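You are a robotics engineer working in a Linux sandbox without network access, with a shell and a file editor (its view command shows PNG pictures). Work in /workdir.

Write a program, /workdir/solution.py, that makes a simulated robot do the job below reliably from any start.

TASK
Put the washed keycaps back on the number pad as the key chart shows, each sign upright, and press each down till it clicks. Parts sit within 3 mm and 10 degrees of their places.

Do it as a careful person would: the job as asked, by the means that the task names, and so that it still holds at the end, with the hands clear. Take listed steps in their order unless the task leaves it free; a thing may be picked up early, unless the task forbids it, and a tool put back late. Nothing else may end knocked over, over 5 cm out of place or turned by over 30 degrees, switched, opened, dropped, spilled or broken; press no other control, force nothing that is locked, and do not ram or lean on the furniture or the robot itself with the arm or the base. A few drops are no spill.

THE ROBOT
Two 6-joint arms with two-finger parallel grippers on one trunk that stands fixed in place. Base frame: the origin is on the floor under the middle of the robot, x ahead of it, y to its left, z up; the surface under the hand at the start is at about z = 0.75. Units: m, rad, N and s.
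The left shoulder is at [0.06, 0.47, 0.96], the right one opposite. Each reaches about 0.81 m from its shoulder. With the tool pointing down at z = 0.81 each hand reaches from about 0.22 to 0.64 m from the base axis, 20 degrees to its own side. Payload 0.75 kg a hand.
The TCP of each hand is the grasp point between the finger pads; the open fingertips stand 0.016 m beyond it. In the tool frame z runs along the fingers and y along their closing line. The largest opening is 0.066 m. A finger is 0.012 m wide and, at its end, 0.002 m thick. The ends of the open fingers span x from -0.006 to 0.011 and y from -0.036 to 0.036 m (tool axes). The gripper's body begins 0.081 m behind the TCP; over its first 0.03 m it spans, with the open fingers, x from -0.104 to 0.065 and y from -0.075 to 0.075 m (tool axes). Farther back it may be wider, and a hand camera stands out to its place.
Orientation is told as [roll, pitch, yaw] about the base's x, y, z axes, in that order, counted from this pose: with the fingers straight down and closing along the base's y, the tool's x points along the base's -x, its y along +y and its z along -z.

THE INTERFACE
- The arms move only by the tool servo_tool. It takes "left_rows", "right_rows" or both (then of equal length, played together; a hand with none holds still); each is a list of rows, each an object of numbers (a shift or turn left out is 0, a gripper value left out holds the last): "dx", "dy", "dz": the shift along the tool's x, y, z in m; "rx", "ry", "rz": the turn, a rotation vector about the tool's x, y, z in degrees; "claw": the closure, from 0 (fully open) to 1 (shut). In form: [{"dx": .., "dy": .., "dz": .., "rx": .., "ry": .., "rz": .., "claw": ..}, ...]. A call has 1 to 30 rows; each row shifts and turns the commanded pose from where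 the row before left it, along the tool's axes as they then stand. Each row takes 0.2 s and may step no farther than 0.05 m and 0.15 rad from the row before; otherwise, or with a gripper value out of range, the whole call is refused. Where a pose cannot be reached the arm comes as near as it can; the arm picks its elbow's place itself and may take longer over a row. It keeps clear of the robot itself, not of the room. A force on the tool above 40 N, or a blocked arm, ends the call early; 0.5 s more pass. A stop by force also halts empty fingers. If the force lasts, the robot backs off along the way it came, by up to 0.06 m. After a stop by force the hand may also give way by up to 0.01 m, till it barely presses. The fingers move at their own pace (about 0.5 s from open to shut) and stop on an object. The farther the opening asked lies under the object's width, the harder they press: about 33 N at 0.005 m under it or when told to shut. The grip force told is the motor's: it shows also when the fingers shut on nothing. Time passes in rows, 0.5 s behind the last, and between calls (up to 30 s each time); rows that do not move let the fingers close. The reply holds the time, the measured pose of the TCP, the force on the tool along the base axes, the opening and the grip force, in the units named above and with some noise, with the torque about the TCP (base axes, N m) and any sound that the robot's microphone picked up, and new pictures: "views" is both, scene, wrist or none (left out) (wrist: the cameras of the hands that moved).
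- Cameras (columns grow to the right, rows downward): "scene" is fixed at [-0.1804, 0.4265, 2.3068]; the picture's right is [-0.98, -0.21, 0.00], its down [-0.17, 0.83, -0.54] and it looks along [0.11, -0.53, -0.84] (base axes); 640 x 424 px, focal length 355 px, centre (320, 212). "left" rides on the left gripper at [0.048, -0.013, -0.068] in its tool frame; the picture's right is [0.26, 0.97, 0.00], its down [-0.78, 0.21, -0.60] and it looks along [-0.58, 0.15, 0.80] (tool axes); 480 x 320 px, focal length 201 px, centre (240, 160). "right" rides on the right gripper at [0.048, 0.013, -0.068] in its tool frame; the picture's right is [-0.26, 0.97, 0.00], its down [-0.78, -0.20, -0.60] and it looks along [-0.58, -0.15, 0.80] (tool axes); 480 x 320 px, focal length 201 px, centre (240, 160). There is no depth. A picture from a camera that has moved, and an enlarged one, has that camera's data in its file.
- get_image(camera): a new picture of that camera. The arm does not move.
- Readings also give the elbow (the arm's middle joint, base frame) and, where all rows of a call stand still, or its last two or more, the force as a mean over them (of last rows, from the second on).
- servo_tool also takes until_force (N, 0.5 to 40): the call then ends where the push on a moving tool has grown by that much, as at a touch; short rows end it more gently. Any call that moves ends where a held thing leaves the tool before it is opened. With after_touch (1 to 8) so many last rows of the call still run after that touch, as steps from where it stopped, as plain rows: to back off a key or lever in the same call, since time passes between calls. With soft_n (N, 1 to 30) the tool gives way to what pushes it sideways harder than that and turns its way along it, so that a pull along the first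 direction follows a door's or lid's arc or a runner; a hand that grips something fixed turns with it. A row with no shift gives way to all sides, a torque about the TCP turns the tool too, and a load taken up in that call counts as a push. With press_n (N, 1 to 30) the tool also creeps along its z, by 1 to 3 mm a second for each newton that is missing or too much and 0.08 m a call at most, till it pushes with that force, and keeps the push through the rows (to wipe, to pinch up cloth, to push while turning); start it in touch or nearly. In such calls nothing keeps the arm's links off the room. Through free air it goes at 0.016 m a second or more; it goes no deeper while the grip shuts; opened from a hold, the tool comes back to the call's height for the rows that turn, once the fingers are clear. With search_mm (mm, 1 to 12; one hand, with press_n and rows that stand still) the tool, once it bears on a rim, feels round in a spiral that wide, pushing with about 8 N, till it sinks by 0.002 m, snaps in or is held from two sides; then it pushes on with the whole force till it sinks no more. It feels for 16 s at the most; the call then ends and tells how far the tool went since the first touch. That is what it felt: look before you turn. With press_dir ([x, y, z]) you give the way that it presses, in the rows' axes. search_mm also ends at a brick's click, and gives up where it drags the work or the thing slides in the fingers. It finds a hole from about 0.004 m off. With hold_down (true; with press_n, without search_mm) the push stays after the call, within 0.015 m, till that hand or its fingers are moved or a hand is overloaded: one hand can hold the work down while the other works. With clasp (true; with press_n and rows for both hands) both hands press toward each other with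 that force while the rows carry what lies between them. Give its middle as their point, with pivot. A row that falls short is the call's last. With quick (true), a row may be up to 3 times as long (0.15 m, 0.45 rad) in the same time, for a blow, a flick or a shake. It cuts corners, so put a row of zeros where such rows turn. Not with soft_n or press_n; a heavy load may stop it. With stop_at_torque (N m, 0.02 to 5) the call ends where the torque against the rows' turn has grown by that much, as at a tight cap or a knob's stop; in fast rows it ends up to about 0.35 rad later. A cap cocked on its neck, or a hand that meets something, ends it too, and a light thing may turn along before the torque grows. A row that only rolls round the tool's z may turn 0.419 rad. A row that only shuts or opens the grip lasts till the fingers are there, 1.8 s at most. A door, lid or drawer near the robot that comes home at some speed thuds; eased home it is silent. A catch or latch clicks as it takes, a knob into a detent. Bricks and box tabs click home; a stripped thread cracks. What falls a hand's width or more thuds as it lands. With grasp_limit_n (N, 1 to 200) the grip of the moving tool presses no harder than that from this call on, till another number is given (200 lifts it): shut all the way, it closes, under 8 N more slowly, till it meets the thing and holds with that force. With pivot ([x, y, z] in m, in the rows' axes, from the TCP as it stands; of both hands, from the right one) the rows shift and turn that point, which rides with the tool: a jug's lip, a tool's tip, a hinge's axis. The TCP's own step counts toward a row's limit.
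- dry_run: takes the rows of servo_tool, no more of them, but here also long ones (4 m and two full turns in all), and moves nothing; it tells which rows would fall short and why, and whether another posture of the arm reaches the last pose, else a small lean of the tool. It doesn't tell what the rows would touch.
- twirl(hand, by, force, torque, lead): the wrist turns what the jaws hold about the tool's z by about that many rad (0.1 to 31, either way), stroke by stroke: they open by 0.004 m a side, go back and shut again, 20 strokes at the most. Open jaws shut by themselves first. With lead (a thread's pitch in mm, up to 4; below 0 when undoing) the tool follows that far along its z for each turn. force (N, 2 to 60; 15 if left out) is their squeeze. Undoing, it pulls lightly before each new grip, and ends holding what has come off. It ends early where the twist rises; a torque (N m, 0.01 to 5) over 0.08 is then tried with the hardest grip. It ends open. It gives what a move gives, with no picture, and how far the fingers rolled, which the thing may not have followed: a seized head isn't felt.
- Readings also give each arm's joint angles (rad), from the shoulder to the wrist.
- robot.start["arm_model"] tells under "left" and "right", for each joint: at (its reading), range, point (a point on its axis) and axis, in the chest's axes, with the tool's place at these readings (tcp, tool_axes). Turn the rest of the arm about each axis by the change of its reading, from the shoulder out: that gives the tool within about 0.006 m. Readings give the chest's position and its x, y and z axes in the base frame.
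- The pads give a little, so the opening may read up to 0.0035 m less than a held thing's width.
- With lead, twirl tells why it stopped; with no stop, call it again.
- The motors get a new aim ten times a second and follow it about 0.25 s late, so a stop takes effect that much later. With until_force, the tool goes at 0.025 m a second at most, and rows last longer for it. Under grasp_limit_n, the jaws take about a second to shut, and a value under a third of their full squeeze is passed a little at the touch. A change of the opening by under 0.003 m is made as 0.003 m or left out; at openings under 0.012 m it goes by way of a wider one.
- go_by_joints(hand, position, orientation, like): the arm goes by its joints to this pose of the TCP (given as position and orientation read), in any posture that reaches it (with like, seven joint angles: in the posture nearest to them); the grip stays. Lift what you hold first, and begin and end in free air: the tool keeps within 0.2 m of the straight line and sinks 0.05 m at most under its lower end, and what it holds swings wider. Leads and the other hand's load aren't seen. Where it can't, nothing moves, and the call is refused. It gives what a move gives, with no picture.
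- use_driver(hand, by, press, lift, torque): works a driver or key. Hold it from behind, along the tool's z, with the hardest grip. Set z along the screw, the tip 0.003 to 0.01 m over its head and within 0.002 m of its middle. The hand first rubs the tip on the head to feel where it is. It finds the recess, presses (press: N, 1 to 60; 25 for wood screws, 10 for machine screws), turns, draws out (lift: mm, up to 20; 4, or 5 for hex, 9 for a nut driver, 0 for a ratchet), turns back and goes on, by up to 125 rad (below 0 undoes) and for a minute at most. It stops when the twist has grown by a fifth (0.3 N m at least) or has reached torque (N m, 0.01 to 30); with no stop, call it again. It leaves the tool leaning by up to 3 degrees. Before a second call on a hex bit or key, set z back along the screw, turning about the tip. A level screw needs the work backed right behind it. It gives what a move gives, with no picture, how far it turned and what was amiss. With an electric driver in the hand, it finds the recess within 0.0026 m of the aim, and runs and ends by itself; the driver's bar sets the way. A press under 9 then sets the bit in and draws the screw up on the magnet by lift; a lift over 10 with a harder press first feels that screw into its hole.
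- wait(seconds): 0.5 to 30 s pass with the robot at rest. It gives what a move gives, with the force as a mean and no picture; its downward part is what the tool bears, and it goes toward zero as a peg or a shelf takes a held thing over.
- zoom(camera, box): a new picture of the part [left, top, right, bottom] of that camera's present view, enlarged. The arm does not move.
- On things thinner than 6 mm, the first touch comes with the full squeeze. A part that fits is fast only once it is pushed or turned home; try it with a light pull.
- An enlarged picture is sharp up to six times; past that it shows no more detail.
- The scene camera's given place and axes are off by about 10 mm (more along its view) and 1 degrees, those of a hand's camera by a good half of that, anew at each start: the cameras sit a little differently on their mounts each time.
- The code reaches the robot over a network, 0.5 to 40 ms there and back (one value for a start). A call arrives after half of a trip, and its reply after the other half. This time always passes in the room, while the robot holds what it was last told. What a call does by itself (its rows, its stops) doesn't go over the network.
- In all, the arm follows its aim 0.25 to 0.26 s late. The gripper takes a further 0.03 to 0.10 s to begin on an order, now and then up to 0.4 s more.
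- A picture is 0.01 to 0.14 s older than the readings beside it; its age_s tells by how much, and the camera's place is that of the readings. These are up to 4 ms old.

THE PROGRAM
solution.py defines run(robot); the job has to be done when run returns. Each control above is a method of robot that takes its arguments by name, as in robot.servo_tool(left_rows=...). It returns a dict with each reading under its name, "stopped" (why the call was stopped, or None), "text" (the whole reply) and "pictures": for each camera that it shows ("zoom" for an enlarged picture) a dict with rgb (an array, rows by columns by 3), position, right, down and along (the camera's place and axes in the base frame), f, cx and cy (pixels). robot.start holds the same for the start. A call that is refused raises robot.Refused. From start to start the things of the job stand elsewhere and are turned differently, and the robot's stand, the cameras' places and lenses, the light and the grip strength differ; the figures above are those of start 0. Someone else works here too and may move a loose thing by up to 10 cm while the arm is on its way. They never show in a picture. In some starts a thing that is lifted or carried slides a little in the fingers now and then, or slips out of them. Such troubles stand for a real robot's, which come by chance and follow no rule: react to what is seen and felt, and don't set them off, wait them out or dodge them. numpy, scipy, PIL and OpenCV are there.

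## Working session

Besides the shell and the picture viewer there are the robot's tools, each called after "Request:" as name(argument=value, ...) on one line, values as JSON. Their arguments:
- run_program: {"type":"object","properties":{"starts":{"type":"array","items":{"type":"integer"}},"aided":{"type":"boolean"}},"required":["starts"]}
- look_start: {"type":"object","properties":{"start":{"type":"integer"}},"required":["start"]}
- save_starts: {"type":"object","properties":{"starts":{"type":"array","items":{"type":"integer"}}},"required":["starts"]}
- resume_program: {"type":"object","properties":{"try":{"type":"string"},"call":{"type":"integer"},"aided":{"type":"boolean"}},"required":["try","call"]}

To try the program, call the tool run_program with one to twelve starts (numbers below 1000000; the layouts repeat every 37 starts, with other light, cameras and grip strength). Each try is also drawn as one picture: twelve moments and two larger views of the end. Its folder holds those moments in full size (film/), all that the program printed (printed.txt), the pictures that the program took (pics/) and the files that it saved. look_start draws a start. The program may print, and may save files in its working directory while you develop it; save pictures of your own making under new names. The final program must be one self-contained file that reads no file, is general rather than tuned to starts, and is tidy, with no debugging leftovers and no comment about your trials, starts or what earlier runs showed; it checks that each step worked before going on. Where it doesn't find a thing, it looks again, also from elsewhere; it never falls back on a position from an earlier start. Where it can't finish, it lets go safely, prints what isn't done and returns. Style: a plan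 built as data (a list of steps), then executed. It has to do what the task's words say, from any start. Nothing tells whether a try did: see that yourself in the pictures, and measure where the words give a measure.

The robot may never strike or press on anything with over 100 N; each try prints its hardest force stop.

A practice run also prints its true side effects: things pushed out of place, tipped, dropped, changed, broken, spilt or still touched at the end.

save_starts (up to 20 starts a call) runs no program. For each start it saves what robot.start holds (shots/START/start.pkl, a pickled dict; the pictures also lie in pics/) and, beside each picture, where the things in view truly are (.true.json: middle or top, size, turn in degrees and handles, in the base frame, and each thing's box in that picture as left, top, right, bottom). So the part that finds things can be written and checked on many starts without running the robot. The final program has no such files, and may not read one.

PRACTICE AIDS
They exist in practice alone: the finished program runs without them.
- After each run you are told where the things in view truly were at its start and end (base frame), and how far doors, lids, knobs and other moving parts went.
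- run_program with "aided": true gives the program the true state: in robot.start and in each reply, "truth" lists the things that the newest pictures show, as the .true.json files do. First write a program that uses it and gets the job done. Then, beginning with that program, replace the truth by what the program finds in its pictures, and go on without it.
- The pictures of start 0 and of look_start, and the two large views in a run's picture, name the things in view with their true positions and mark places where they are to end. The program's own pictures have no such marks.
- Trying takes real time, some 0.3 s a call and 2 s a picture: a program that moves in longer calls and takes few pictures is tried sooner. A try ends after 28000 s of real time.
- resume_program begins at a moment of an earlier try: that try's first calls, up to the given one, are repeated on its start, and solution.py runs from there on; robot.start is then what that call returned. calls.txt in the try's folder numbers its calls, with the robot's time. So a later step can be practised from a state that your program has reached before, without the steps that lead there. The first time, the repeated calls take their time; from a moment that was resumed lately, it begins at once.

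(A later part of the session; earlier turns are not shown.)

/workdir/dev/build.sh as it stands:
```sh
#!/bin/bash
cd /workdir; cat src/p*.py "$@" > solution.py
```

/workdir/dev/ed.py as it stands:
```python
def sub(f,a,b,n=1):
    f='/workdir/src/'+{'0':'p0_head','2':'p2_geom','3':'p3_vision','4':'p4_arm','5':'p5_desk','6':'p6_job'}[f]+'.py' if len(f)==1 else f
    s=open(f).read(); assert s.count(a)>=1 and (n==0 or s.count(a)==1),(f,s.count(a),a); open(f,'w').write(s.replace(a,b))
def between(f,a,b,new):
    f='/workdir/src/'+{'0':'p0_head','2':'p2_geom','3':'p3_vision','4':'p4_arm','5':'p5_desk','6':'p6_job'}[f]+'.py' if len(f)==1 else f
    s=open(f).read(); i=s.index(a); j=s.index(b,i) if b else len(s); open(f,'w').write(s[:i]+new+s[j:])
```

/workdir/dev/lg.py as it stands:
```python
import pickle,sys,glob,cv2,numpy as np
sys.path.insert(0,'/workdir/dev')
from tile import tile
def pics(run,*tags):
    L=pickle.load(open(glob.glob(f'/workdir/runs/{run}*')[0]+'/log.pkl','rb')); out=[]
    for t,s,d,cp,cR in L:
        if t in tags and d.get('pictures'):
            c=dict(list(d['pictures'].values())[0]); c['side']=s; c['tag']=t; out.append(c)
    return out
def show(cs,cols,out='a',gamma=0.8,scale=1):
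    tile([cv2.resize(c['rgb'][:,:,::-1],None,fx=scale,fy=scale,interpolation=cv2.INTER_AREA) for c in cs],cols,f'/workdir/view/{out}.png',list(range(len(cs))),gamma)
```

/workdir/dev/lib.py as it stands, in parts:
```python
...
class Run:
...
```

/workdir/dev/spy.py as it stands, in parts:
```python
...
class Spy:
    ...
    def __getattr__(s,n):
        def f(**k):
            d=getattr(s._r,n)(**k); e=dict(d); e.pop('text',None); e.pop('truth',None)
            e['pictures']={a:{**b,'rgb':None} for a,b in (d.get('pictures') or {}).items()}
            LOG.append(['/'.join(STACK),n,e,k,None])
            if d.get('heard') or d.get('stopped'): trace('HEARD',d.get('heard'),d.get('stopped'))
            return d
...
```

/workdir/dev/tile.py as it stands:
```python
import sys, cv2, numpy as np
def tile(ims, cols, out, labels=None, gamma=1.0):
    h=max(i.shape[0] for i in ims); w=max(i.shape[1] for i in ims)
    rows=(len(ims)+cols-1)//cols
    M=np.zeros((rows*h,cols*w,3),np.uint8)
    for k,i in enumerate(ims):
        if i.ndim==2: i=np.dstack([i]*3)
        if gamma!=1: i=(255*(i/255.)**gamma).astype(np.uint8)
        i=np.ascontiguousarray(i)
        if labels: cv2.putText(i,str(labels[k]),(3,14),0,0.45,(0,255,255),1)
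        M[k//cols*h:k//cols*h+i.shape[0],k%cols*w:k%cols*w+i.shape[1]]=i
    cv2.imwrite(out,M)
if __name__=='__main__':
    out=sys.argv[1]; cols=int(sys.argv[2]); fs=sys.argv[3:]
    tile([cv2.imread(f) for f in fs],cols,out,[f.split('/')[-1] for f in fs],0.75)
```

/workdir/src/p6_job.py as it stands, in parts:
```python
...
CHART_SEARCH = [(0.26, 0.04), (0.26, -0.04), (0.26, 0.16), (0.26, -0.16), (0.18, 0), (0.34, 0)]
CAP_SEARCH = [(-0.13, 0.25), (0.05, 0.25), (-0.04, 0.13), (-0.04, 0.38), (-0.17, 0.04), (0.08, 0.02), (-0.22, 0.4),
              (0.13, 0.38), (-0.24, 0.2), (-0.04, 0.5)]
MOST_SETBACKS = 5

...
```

Request:
run_program(starts=[11,31], aided=true)

```text
start 11: the program ran to its end; ended at 846 s after 685 calls; force stops 0; side effects: none; picture: runs/014_start11/film.png
truly, at the start (base frame, m): number pad middle [0.395, -0.01, 0.768], turned -90.0 degrees; keycap middle [0.272, 0.228, 0.764], turned -92.0 degrees; keycap middle [0.456, -0.245, 0.764], turned -70.0 degrees; keycap middle [0.276, 0.306, 0.764], turned -70.0 degrees; keycap middle [0.451, 0.313, 0.764], turned -85.0 degrees; keycap middle [0.359, 0.145, 0.764], turned -89.0 degrees; keycap middle [0.401, -0.177, 0.764], turned 105.0 degrees; keycap middle [0.275, 0.14, 0.764], turned -100.0 degrees; long keycap middle [0.456, 0.142, 0.764], turned -108.0 degrees; keycap middle [0.361, 0.316, 0.764], turned -82.0 degrees; keycap middle [0.363, 0.229, 0.764], turned -110.0 degrees; keycap middle [0.361, -0.334, 0.764], turned -99.0 degrees; keycap middle [0.275, -0.335, 0.764], turned -76.0 degrees; keycap middle [0.5, -0.32, 0.764], turned -177.0 degrees; keycap middle [0.326, -0.248, 0.764], turned 129.0 degrees; long keycap middle [0.216, -0.22, 0.764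], turned -29.0 degrees
truly, at the end (base frame, m): number pad middle [0.399, -0.019, 0.768], turned -90.0 degrees; keycap middle [0.457, 0.031, 0.782], turned -90.0 degrees; keycap middle [0.457, -0.002, 0.782], turned -90.0 degrees; keycap middle [0.457, -0.035, 0.782], turned -91.0 degrees; keycap middle [0.457, -0.068, 0.782], turned -91.0 degrees; keycap middle [0.424, 0.031, 0.782], turned -90.0 degrees; keycap middle [0.424, -0.002, 0.782], turned -90.0 degrees; keycap middle [0.424, -0.035, 0.782], turned -90.0 degrees; long keycap middle [0.408, -0.068, 0.782], turned -90.0 degrees; keycap middle [0.391, 0.031, 0.782], turned -90.0 degrees; keycap middle [0.391, -0.002, 0.782], turned -91.0 degrees; keycap middle [0.391, -0.035, 0.782], turned -91.0 degrees; keycap middle [0.358, 0.031, 0.782], turned -90.0 degrees; keycap middle [0.358, -0.002, 0.782], turned -90.0 degrees; keycap middle [0.358, -0.035, 0.782], turned -91.0 degrees; long keycap middle [0.342, -0.068, 0.782], turned -90.0 degrees
455 shift/pick Setback: cap 5 is not where it was.
All caps are on their stems and pressed home.

start 31: the program ran to its end; ended at 875 s after 736 calls; force stops 0; side effects: none; picture: runs/014_start31/film.png
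truly, at the start (base frame, m): number pad middle [0.495, 0.04, 0.768], turned -90.0 degrees; keycap middle [0.372, 0.278, 0.764], turned -92.0 degrees; keycap middle [0.556, -0.195, 0.764], turned -70.0 degrees; keycap middle [0.376, 0.356, 0.764], turned -70.0 degrees; keycap middle [0.632, 0.315, 0.762], turned 30.0 degrees; keycap middle [0.474, 0.194, 0.764], turned -96.0 degrees; keycap middle [0.482, -0.073, 0.764], turned 45.0 degrees; keycap middle [0.375, 0.19, 0.764], turned -100.0 degrees; long keycap middle [0.556, 0.192, 0.764], turned -108.0 degrees; keycap middle [0.461, 0.366, 0.764], turned -82.0 degrees; keycap middle [0.463, 0.279, 0.764], turned -110.0 degrees; keycap middle [0.32, -0.336, 0.764], turned 8.0 degrees; keycap middle [0.558, -0.282, 0.764], turned -106.0 degrees; keycap middle [0.402, -0.192, 0.764], turned -97.0 degrees; long keycap middle [0.314, -0.194, 0.764], turned -59.0 degrees; long keycap middle [0.554, 0.271, 0.764], turned -71.0 degrees
truly, at the end (base frame, m): number pad middle [0.497, 0.047, 0.768], turned -89.0 degrees; keycap middle [0.554, 0.097, 0.782], turned -89.0 degrees; keycap middle [0.555, 0.064, 0.782], turned -89.0 degrees; keycap middle [0.555, 0.031, 0.782], turned -90.0 degrees; keycap middle [0.556, -0.002, 0.782], turned -89.0 degrees; keycap middle [0.521, 0.096, 0.782], turned -89.0 degrees; keycap middle [0.522, 0.063, 0.782], turned -89.0 degrees; keycap middle [0.522, 0.03, 0.782], turned -89.0 degrees; long keycap middle [0.506, -0.003, 0.782], turned -90.0 degrees; keycap middle [0.488, 0.096, 0.782], turned -89.0 degrees; keycap middle [0.489, 0.063, 0.782], turned -89.0 degrees; keycap middle [0.489, 0.03, 0.782], turned -88.0 degrees; keycap middle [0.455, 0.096, 0.782], turned -89.0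 degrees; keycap middle [0.456, 0.063, 0.782], turned -89.0 degrees; keycap middle [0.456, 0.03, 0.782], turned -89.0 degrees; long keycap middle [0.44, -0.004, 0.782], turned -89.0 degrees
310 seat/pick Setback: cap 0 is not where it was.
All caps are on their stems and pressed home.
```

```bash
cd /workdir; cp solution.py dev/good_014.py; ls -l --time-style=full-iso runs/014*/trace.txt; awk '$1>=448 && $1<=490' runs/014_start11/trace.txt | cut -c1-200; tail -22 runs/014_start11/trace.txt; echo; awk '$1>=300 && $1<=335' runs/014_start31/trace.txt| cut -c1-200; head -22 runs/014_start31/trace.txt | cut -c1-900
```

```text
-rw-r--r-- 1 agent agent 14301 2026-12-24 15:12:47.163288048 +0000 runs/014_start11/trace.txt
-rw-r--r-- 1 agent agent 14987 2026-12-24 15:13:19.956075283 +0000 runs/014_start31/trace.txt
 450 shift 5
 451 .pick l 5 <0,0,8,y0,t0>
 455 ..SETBACK cap 5 is not where it was
 458 find_pad
 461 scan [366. 225. 772.]
 471 caps 5 missing []
 471 shift 5
 471 .pick l 5 <0,0,8,y0,t0>
 476 ..desc [ 0.5  0.6  0.2 -0.3  0.4  0.4] 0.338
 480 .held [ 0.4  0.   1.5 -0.8  0.9  0.2] 0.0212
 480 .put l <247,12,772,y180,t0>
 486 seat 5
 488 .pick r 5 <0,0,8,y0,t0>
 637 .put l <247,12,772,y-90,t0>
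 643 seat -
 644 .pick r - <0,0,8,y0,t0>
 649 ..desc [-2.3 -2.8  2.3  0.9 -0.6 -0.2] 0.516
 651 .thread r 12
 653 ..held [-0.3 -2.4  3.8 -1.6  0.1  1. ] 0.0212
 654 ..pad [-0.6 -0.6  1.1 -1.9  0.4 -0.1] [ 0.4 -2.7 44.   0.4 -0.5  1.2]
 656 ..held [-0.  -0.   0.   0.  -0.2 -0.2] 0.0212
 657 ..pad [ 0.1  0.  -1.5  1.3 -0.3  0. ] [ 1.1  0.6 19.8 -0.9 -0.1  0.5]
 659 ..pad [ 0.1 -0.  -0.3  0.4  0.  -0. ] [-0.4  0.3 11.  -0.7  0.5  0.3]
 661 ..pad [-0.2  0.1 -0.3  0.3  0.1 -0. ] [-0.2 -0.1  0.9 -0.8  0.5 -0.4]
 661 .-> True load 2.9
 662 ..HEARD snap None
 665 slide <387,-15,777,y-91,t0>
 667 .pad [-4.2 -4.1  0.6 -0.2  0.6  0. ] 
 669 .pad [ 0.2  0.   0.   0.   0.  -0. ] 
 670 .desc [ 1.   0.1 -0.6  0.1  0.2 -0.1] 0.447
 672 .pad [ 0.1 -0.1 -0.  -0.  -0.1 -0. ] 
 674 .pad [-0.4 -0.1  1.   0.1  0.8  0.5] 
 676 .pad [-0.2 -0.   0.5  0.6  0.7  0.5] 
 680 .pad [-0.4  0.  -0.   0.1 -0.  -0. ] 
 680 check

 300 ..pad [-0.2 -0.  -0.2  0.1  0.4 -0. ] [-0.6  1.9 21.6  0.1  0.1 -0.4]
 302 ..pad [ 0.3  0.1  0.2 -0.1  0.1  0.1] [ 0.5  0.2 11.   0.3 -0.  -0. ]
 304 ..pad [-0.3 -0.1 -0.1 -0.  -0.1 -0.1] [ 0.4  0.4  0.7  0.3  0.1 -0. ]
 304 .-> True load 6.5
 305 ..HEARD snap None
 308 seat 0
 308 .pick l 0 <0,0,8,y0,t0>
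 310 ..SETBACK cap 0 is not where it was
 310 find_pad
 312 scan [558. 276. 772.]
 322 caps 10 missing ['0']
 322 seat +
 322 .pick l + <0,0,8,y0,t0>
 328 ..desc [-1.  -1.1 -0.8  0.6 -0.2 -0. ] 0.512
 330 .thread l 13
 332 ..held [ 0.2 -0.6  0.5 -0.7  0.2 -0.1] 0.0208
 333 ..pad [-2.1 -1.  -0.7 -0.6 -0.1 -0.1] [ 3.4  0.6 43.3  0.1  0.5 -0.4]
 335 ..held [ 0.  -0.   0.  -0.   0.2 -0. ] 0.0208
   0 get_bearings
  18 pad <495,42,777,y-89,t0> (array([ 0.6,  0.4,  0.4, -2. , -2.3,  1. ]), [[0.0052, 0.0068, -0.0006], [0.0053, 0.0068, -0.0009], [0.0052, 0.0069, -0.0006], [0.0052, 0.0067, -0.0009]]) (array([-0.3,  0.7, -0.4,  2.6, -0.1, -0. ]), [[0.0044, -0.0053, 0.0], [0.0044, -0.0053, 0.0], [0.0044, -0.0053, 0.0], [0.004, -0.0054, 0.0001]])
  18 study_chart
  21 ['NUM', '/', 'x', '7', '8', '9', '4', '5', '6', '1', '2', '3', '-', '+', 'ENT', '0', 'DEL'] <741,24,883,y-93,t62>
  21 survey
  21 .scan [365. 292. 772.] 0
  32 .caps 7 missing ['/', '8', '4', '6', '1', '2', '3', '-', 'ENT', 'DEL']
  32 .scan [545. 292. 772.] 0
  37 .caps 9 missing ['/', '8', '6', '1', '2', '3', 'ENT', 'DEL']
  37 .scan [ 365. -208.  772.] 0
  46 .caps 14 missing ['1', '2', 'DEL']
  46 .scan [ 545. -208.  772.] 0
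  49 .caps 15 missing ['1', 'DEL']
  49 .scan [455. 172. 772.] 0
  58 .caps 16 missing ['1']
  58 .scan [455. 422. 772.] 0
  65 .caps 16 missing ['1']
  65 .scan [455. -88. 772.] 0
  73 .caps 16 missing ['1']
  73 .scan [ 455. -338.  772.] 0
  78 .caps 16 missing ['1']
  78 .scan [325.  82. 772.] 0
```

View /workdir/runs/014_start31/film.png

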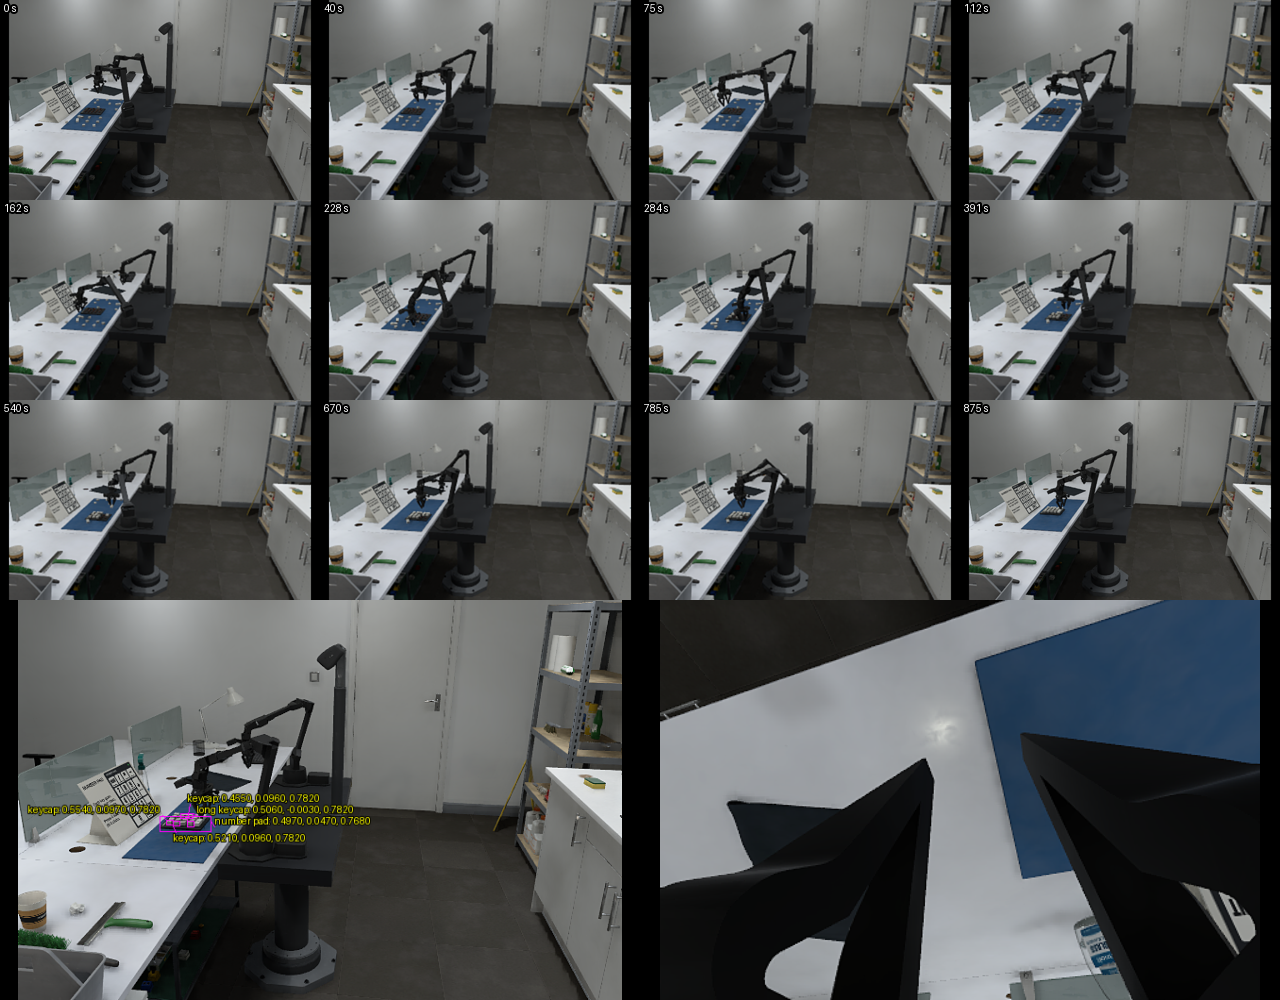

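```bash
cd /workdir; grep -E "scan|caps|choose|left <" runs/014_start31/trace.txt | sed -n 17,70p | cut -c1-700; python3 - <<'E'
import sys; sys.path.insert(0,'dev')
from lib import *
A=Run('014_start11'); B=Run('014_start31')
fs=[(A,i) for i in range(451,456) if i in A.file]+[(B,i) for i in (309,313,39,75) if i in B.file]
tile([cv2.imread(r.file[i]) for r,i in fs],3,'view/a.png',[f'{i} {r.L[i][0]}' for r,i in fs],.8)
E
```

```text
  78 .scan [325.  82. 772.] 0
  81 .caps 16 missing ['1']
  81 .scan [575.  62. 772.] 0
  90 .caps 16 missing ['1']
  90 .scan [325.   2. 772.] 0
  92 .caps 16 missing ['1']
  92 .scan [575.  22. 772.] 0
 100 .caps 16 missing ['1']
 100 .scan [275. 442. 772.] 0
 105 .caps 16 missing ['1']
 105 .scan [625. 422. 772.] 0
 110 .caps 16 missing ['1']
 110 .scan [ 275. -358.  772.] 0
 114 .caps 17 missing []
 114 choose_workplace
 114 left <395,172,777,y-89,t0> <462,43,756,y1,t0> [169. 398.] {'9': '<383,192,772,y-99,t0>', '+': '<562,198,772,y-106,t0>', '7': '<481,199,772,y-94,t0>', '0': '<558,277,772,y-69,t0>', 'NUM': '<378,280,772,y-91,t0>', '5': '<469,282,772,y-108,t0>', 'x': '<381,358,772,y-70,t0>', '4': '<466,369,772,y-81,t0>', '-': '<634,319,772,y32,t16>', '6': '<475,-309,772,y50,t0>', 'ENT': '<323,-194,772,y-58,t0>', '3': '<410,-190,772,y-96,t0>', '/': '<563,-190,772,y-69,t0>', '8': '<487,-71,772,y46,t0>', '2': '<568,-280,772,y-106,t0>', 'DEL': '<306,-39,772,y-85,t0>', '1': '<329,-335,772,y8,t0>'}
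 162 .scan [395. 172. 772.]
 168 .caps 17 missing []
 312 scan [558. 276. 772.]
 322 caps 10 missing ['0']
 692 .scan [365. 292. 772.] -0.500
 698 .caps 1 missing []
```

View /workdir/view/a.png

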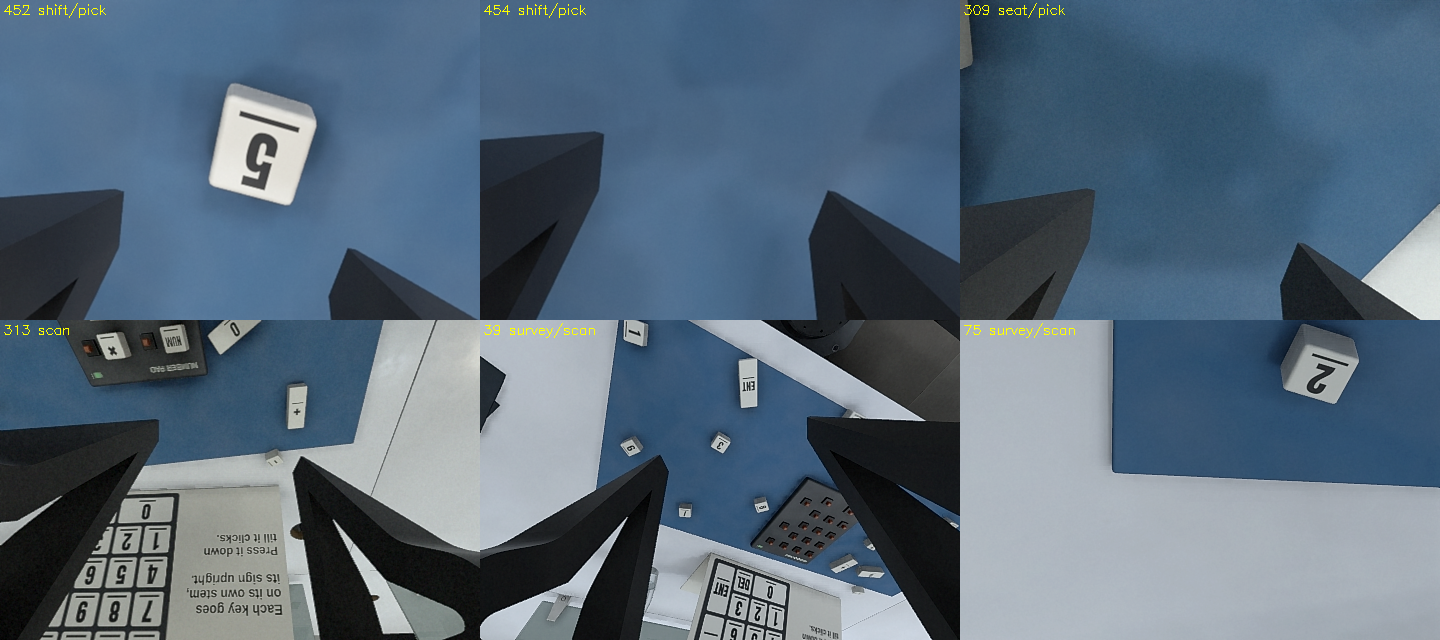

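```bash
cd /workdir; python3 - <<'E'
import sys; sys.path.insert(0,'dev')
from ed import *
between('6','CAP_SEARCH = ','MOST_SET','''CAP_SEARCH = [(-0.15, 0.25), (0.05, 0.25), (-0.17, 0.38), (-0.17, 0.1), (0.03, 0.38), (0.03, 0.1), (-0.26, 0.28),
              (0.15, 0.36), (0.1, 0), (-0.06, 0.5)]
''')
s=open('dev/spy.py').read()
s=s.replace("; e.pop('truth',None)","")
open('dev/spy.py','w').write(s)
E
dev/build.sh dev/spy.py
```

```text
(no output)
```

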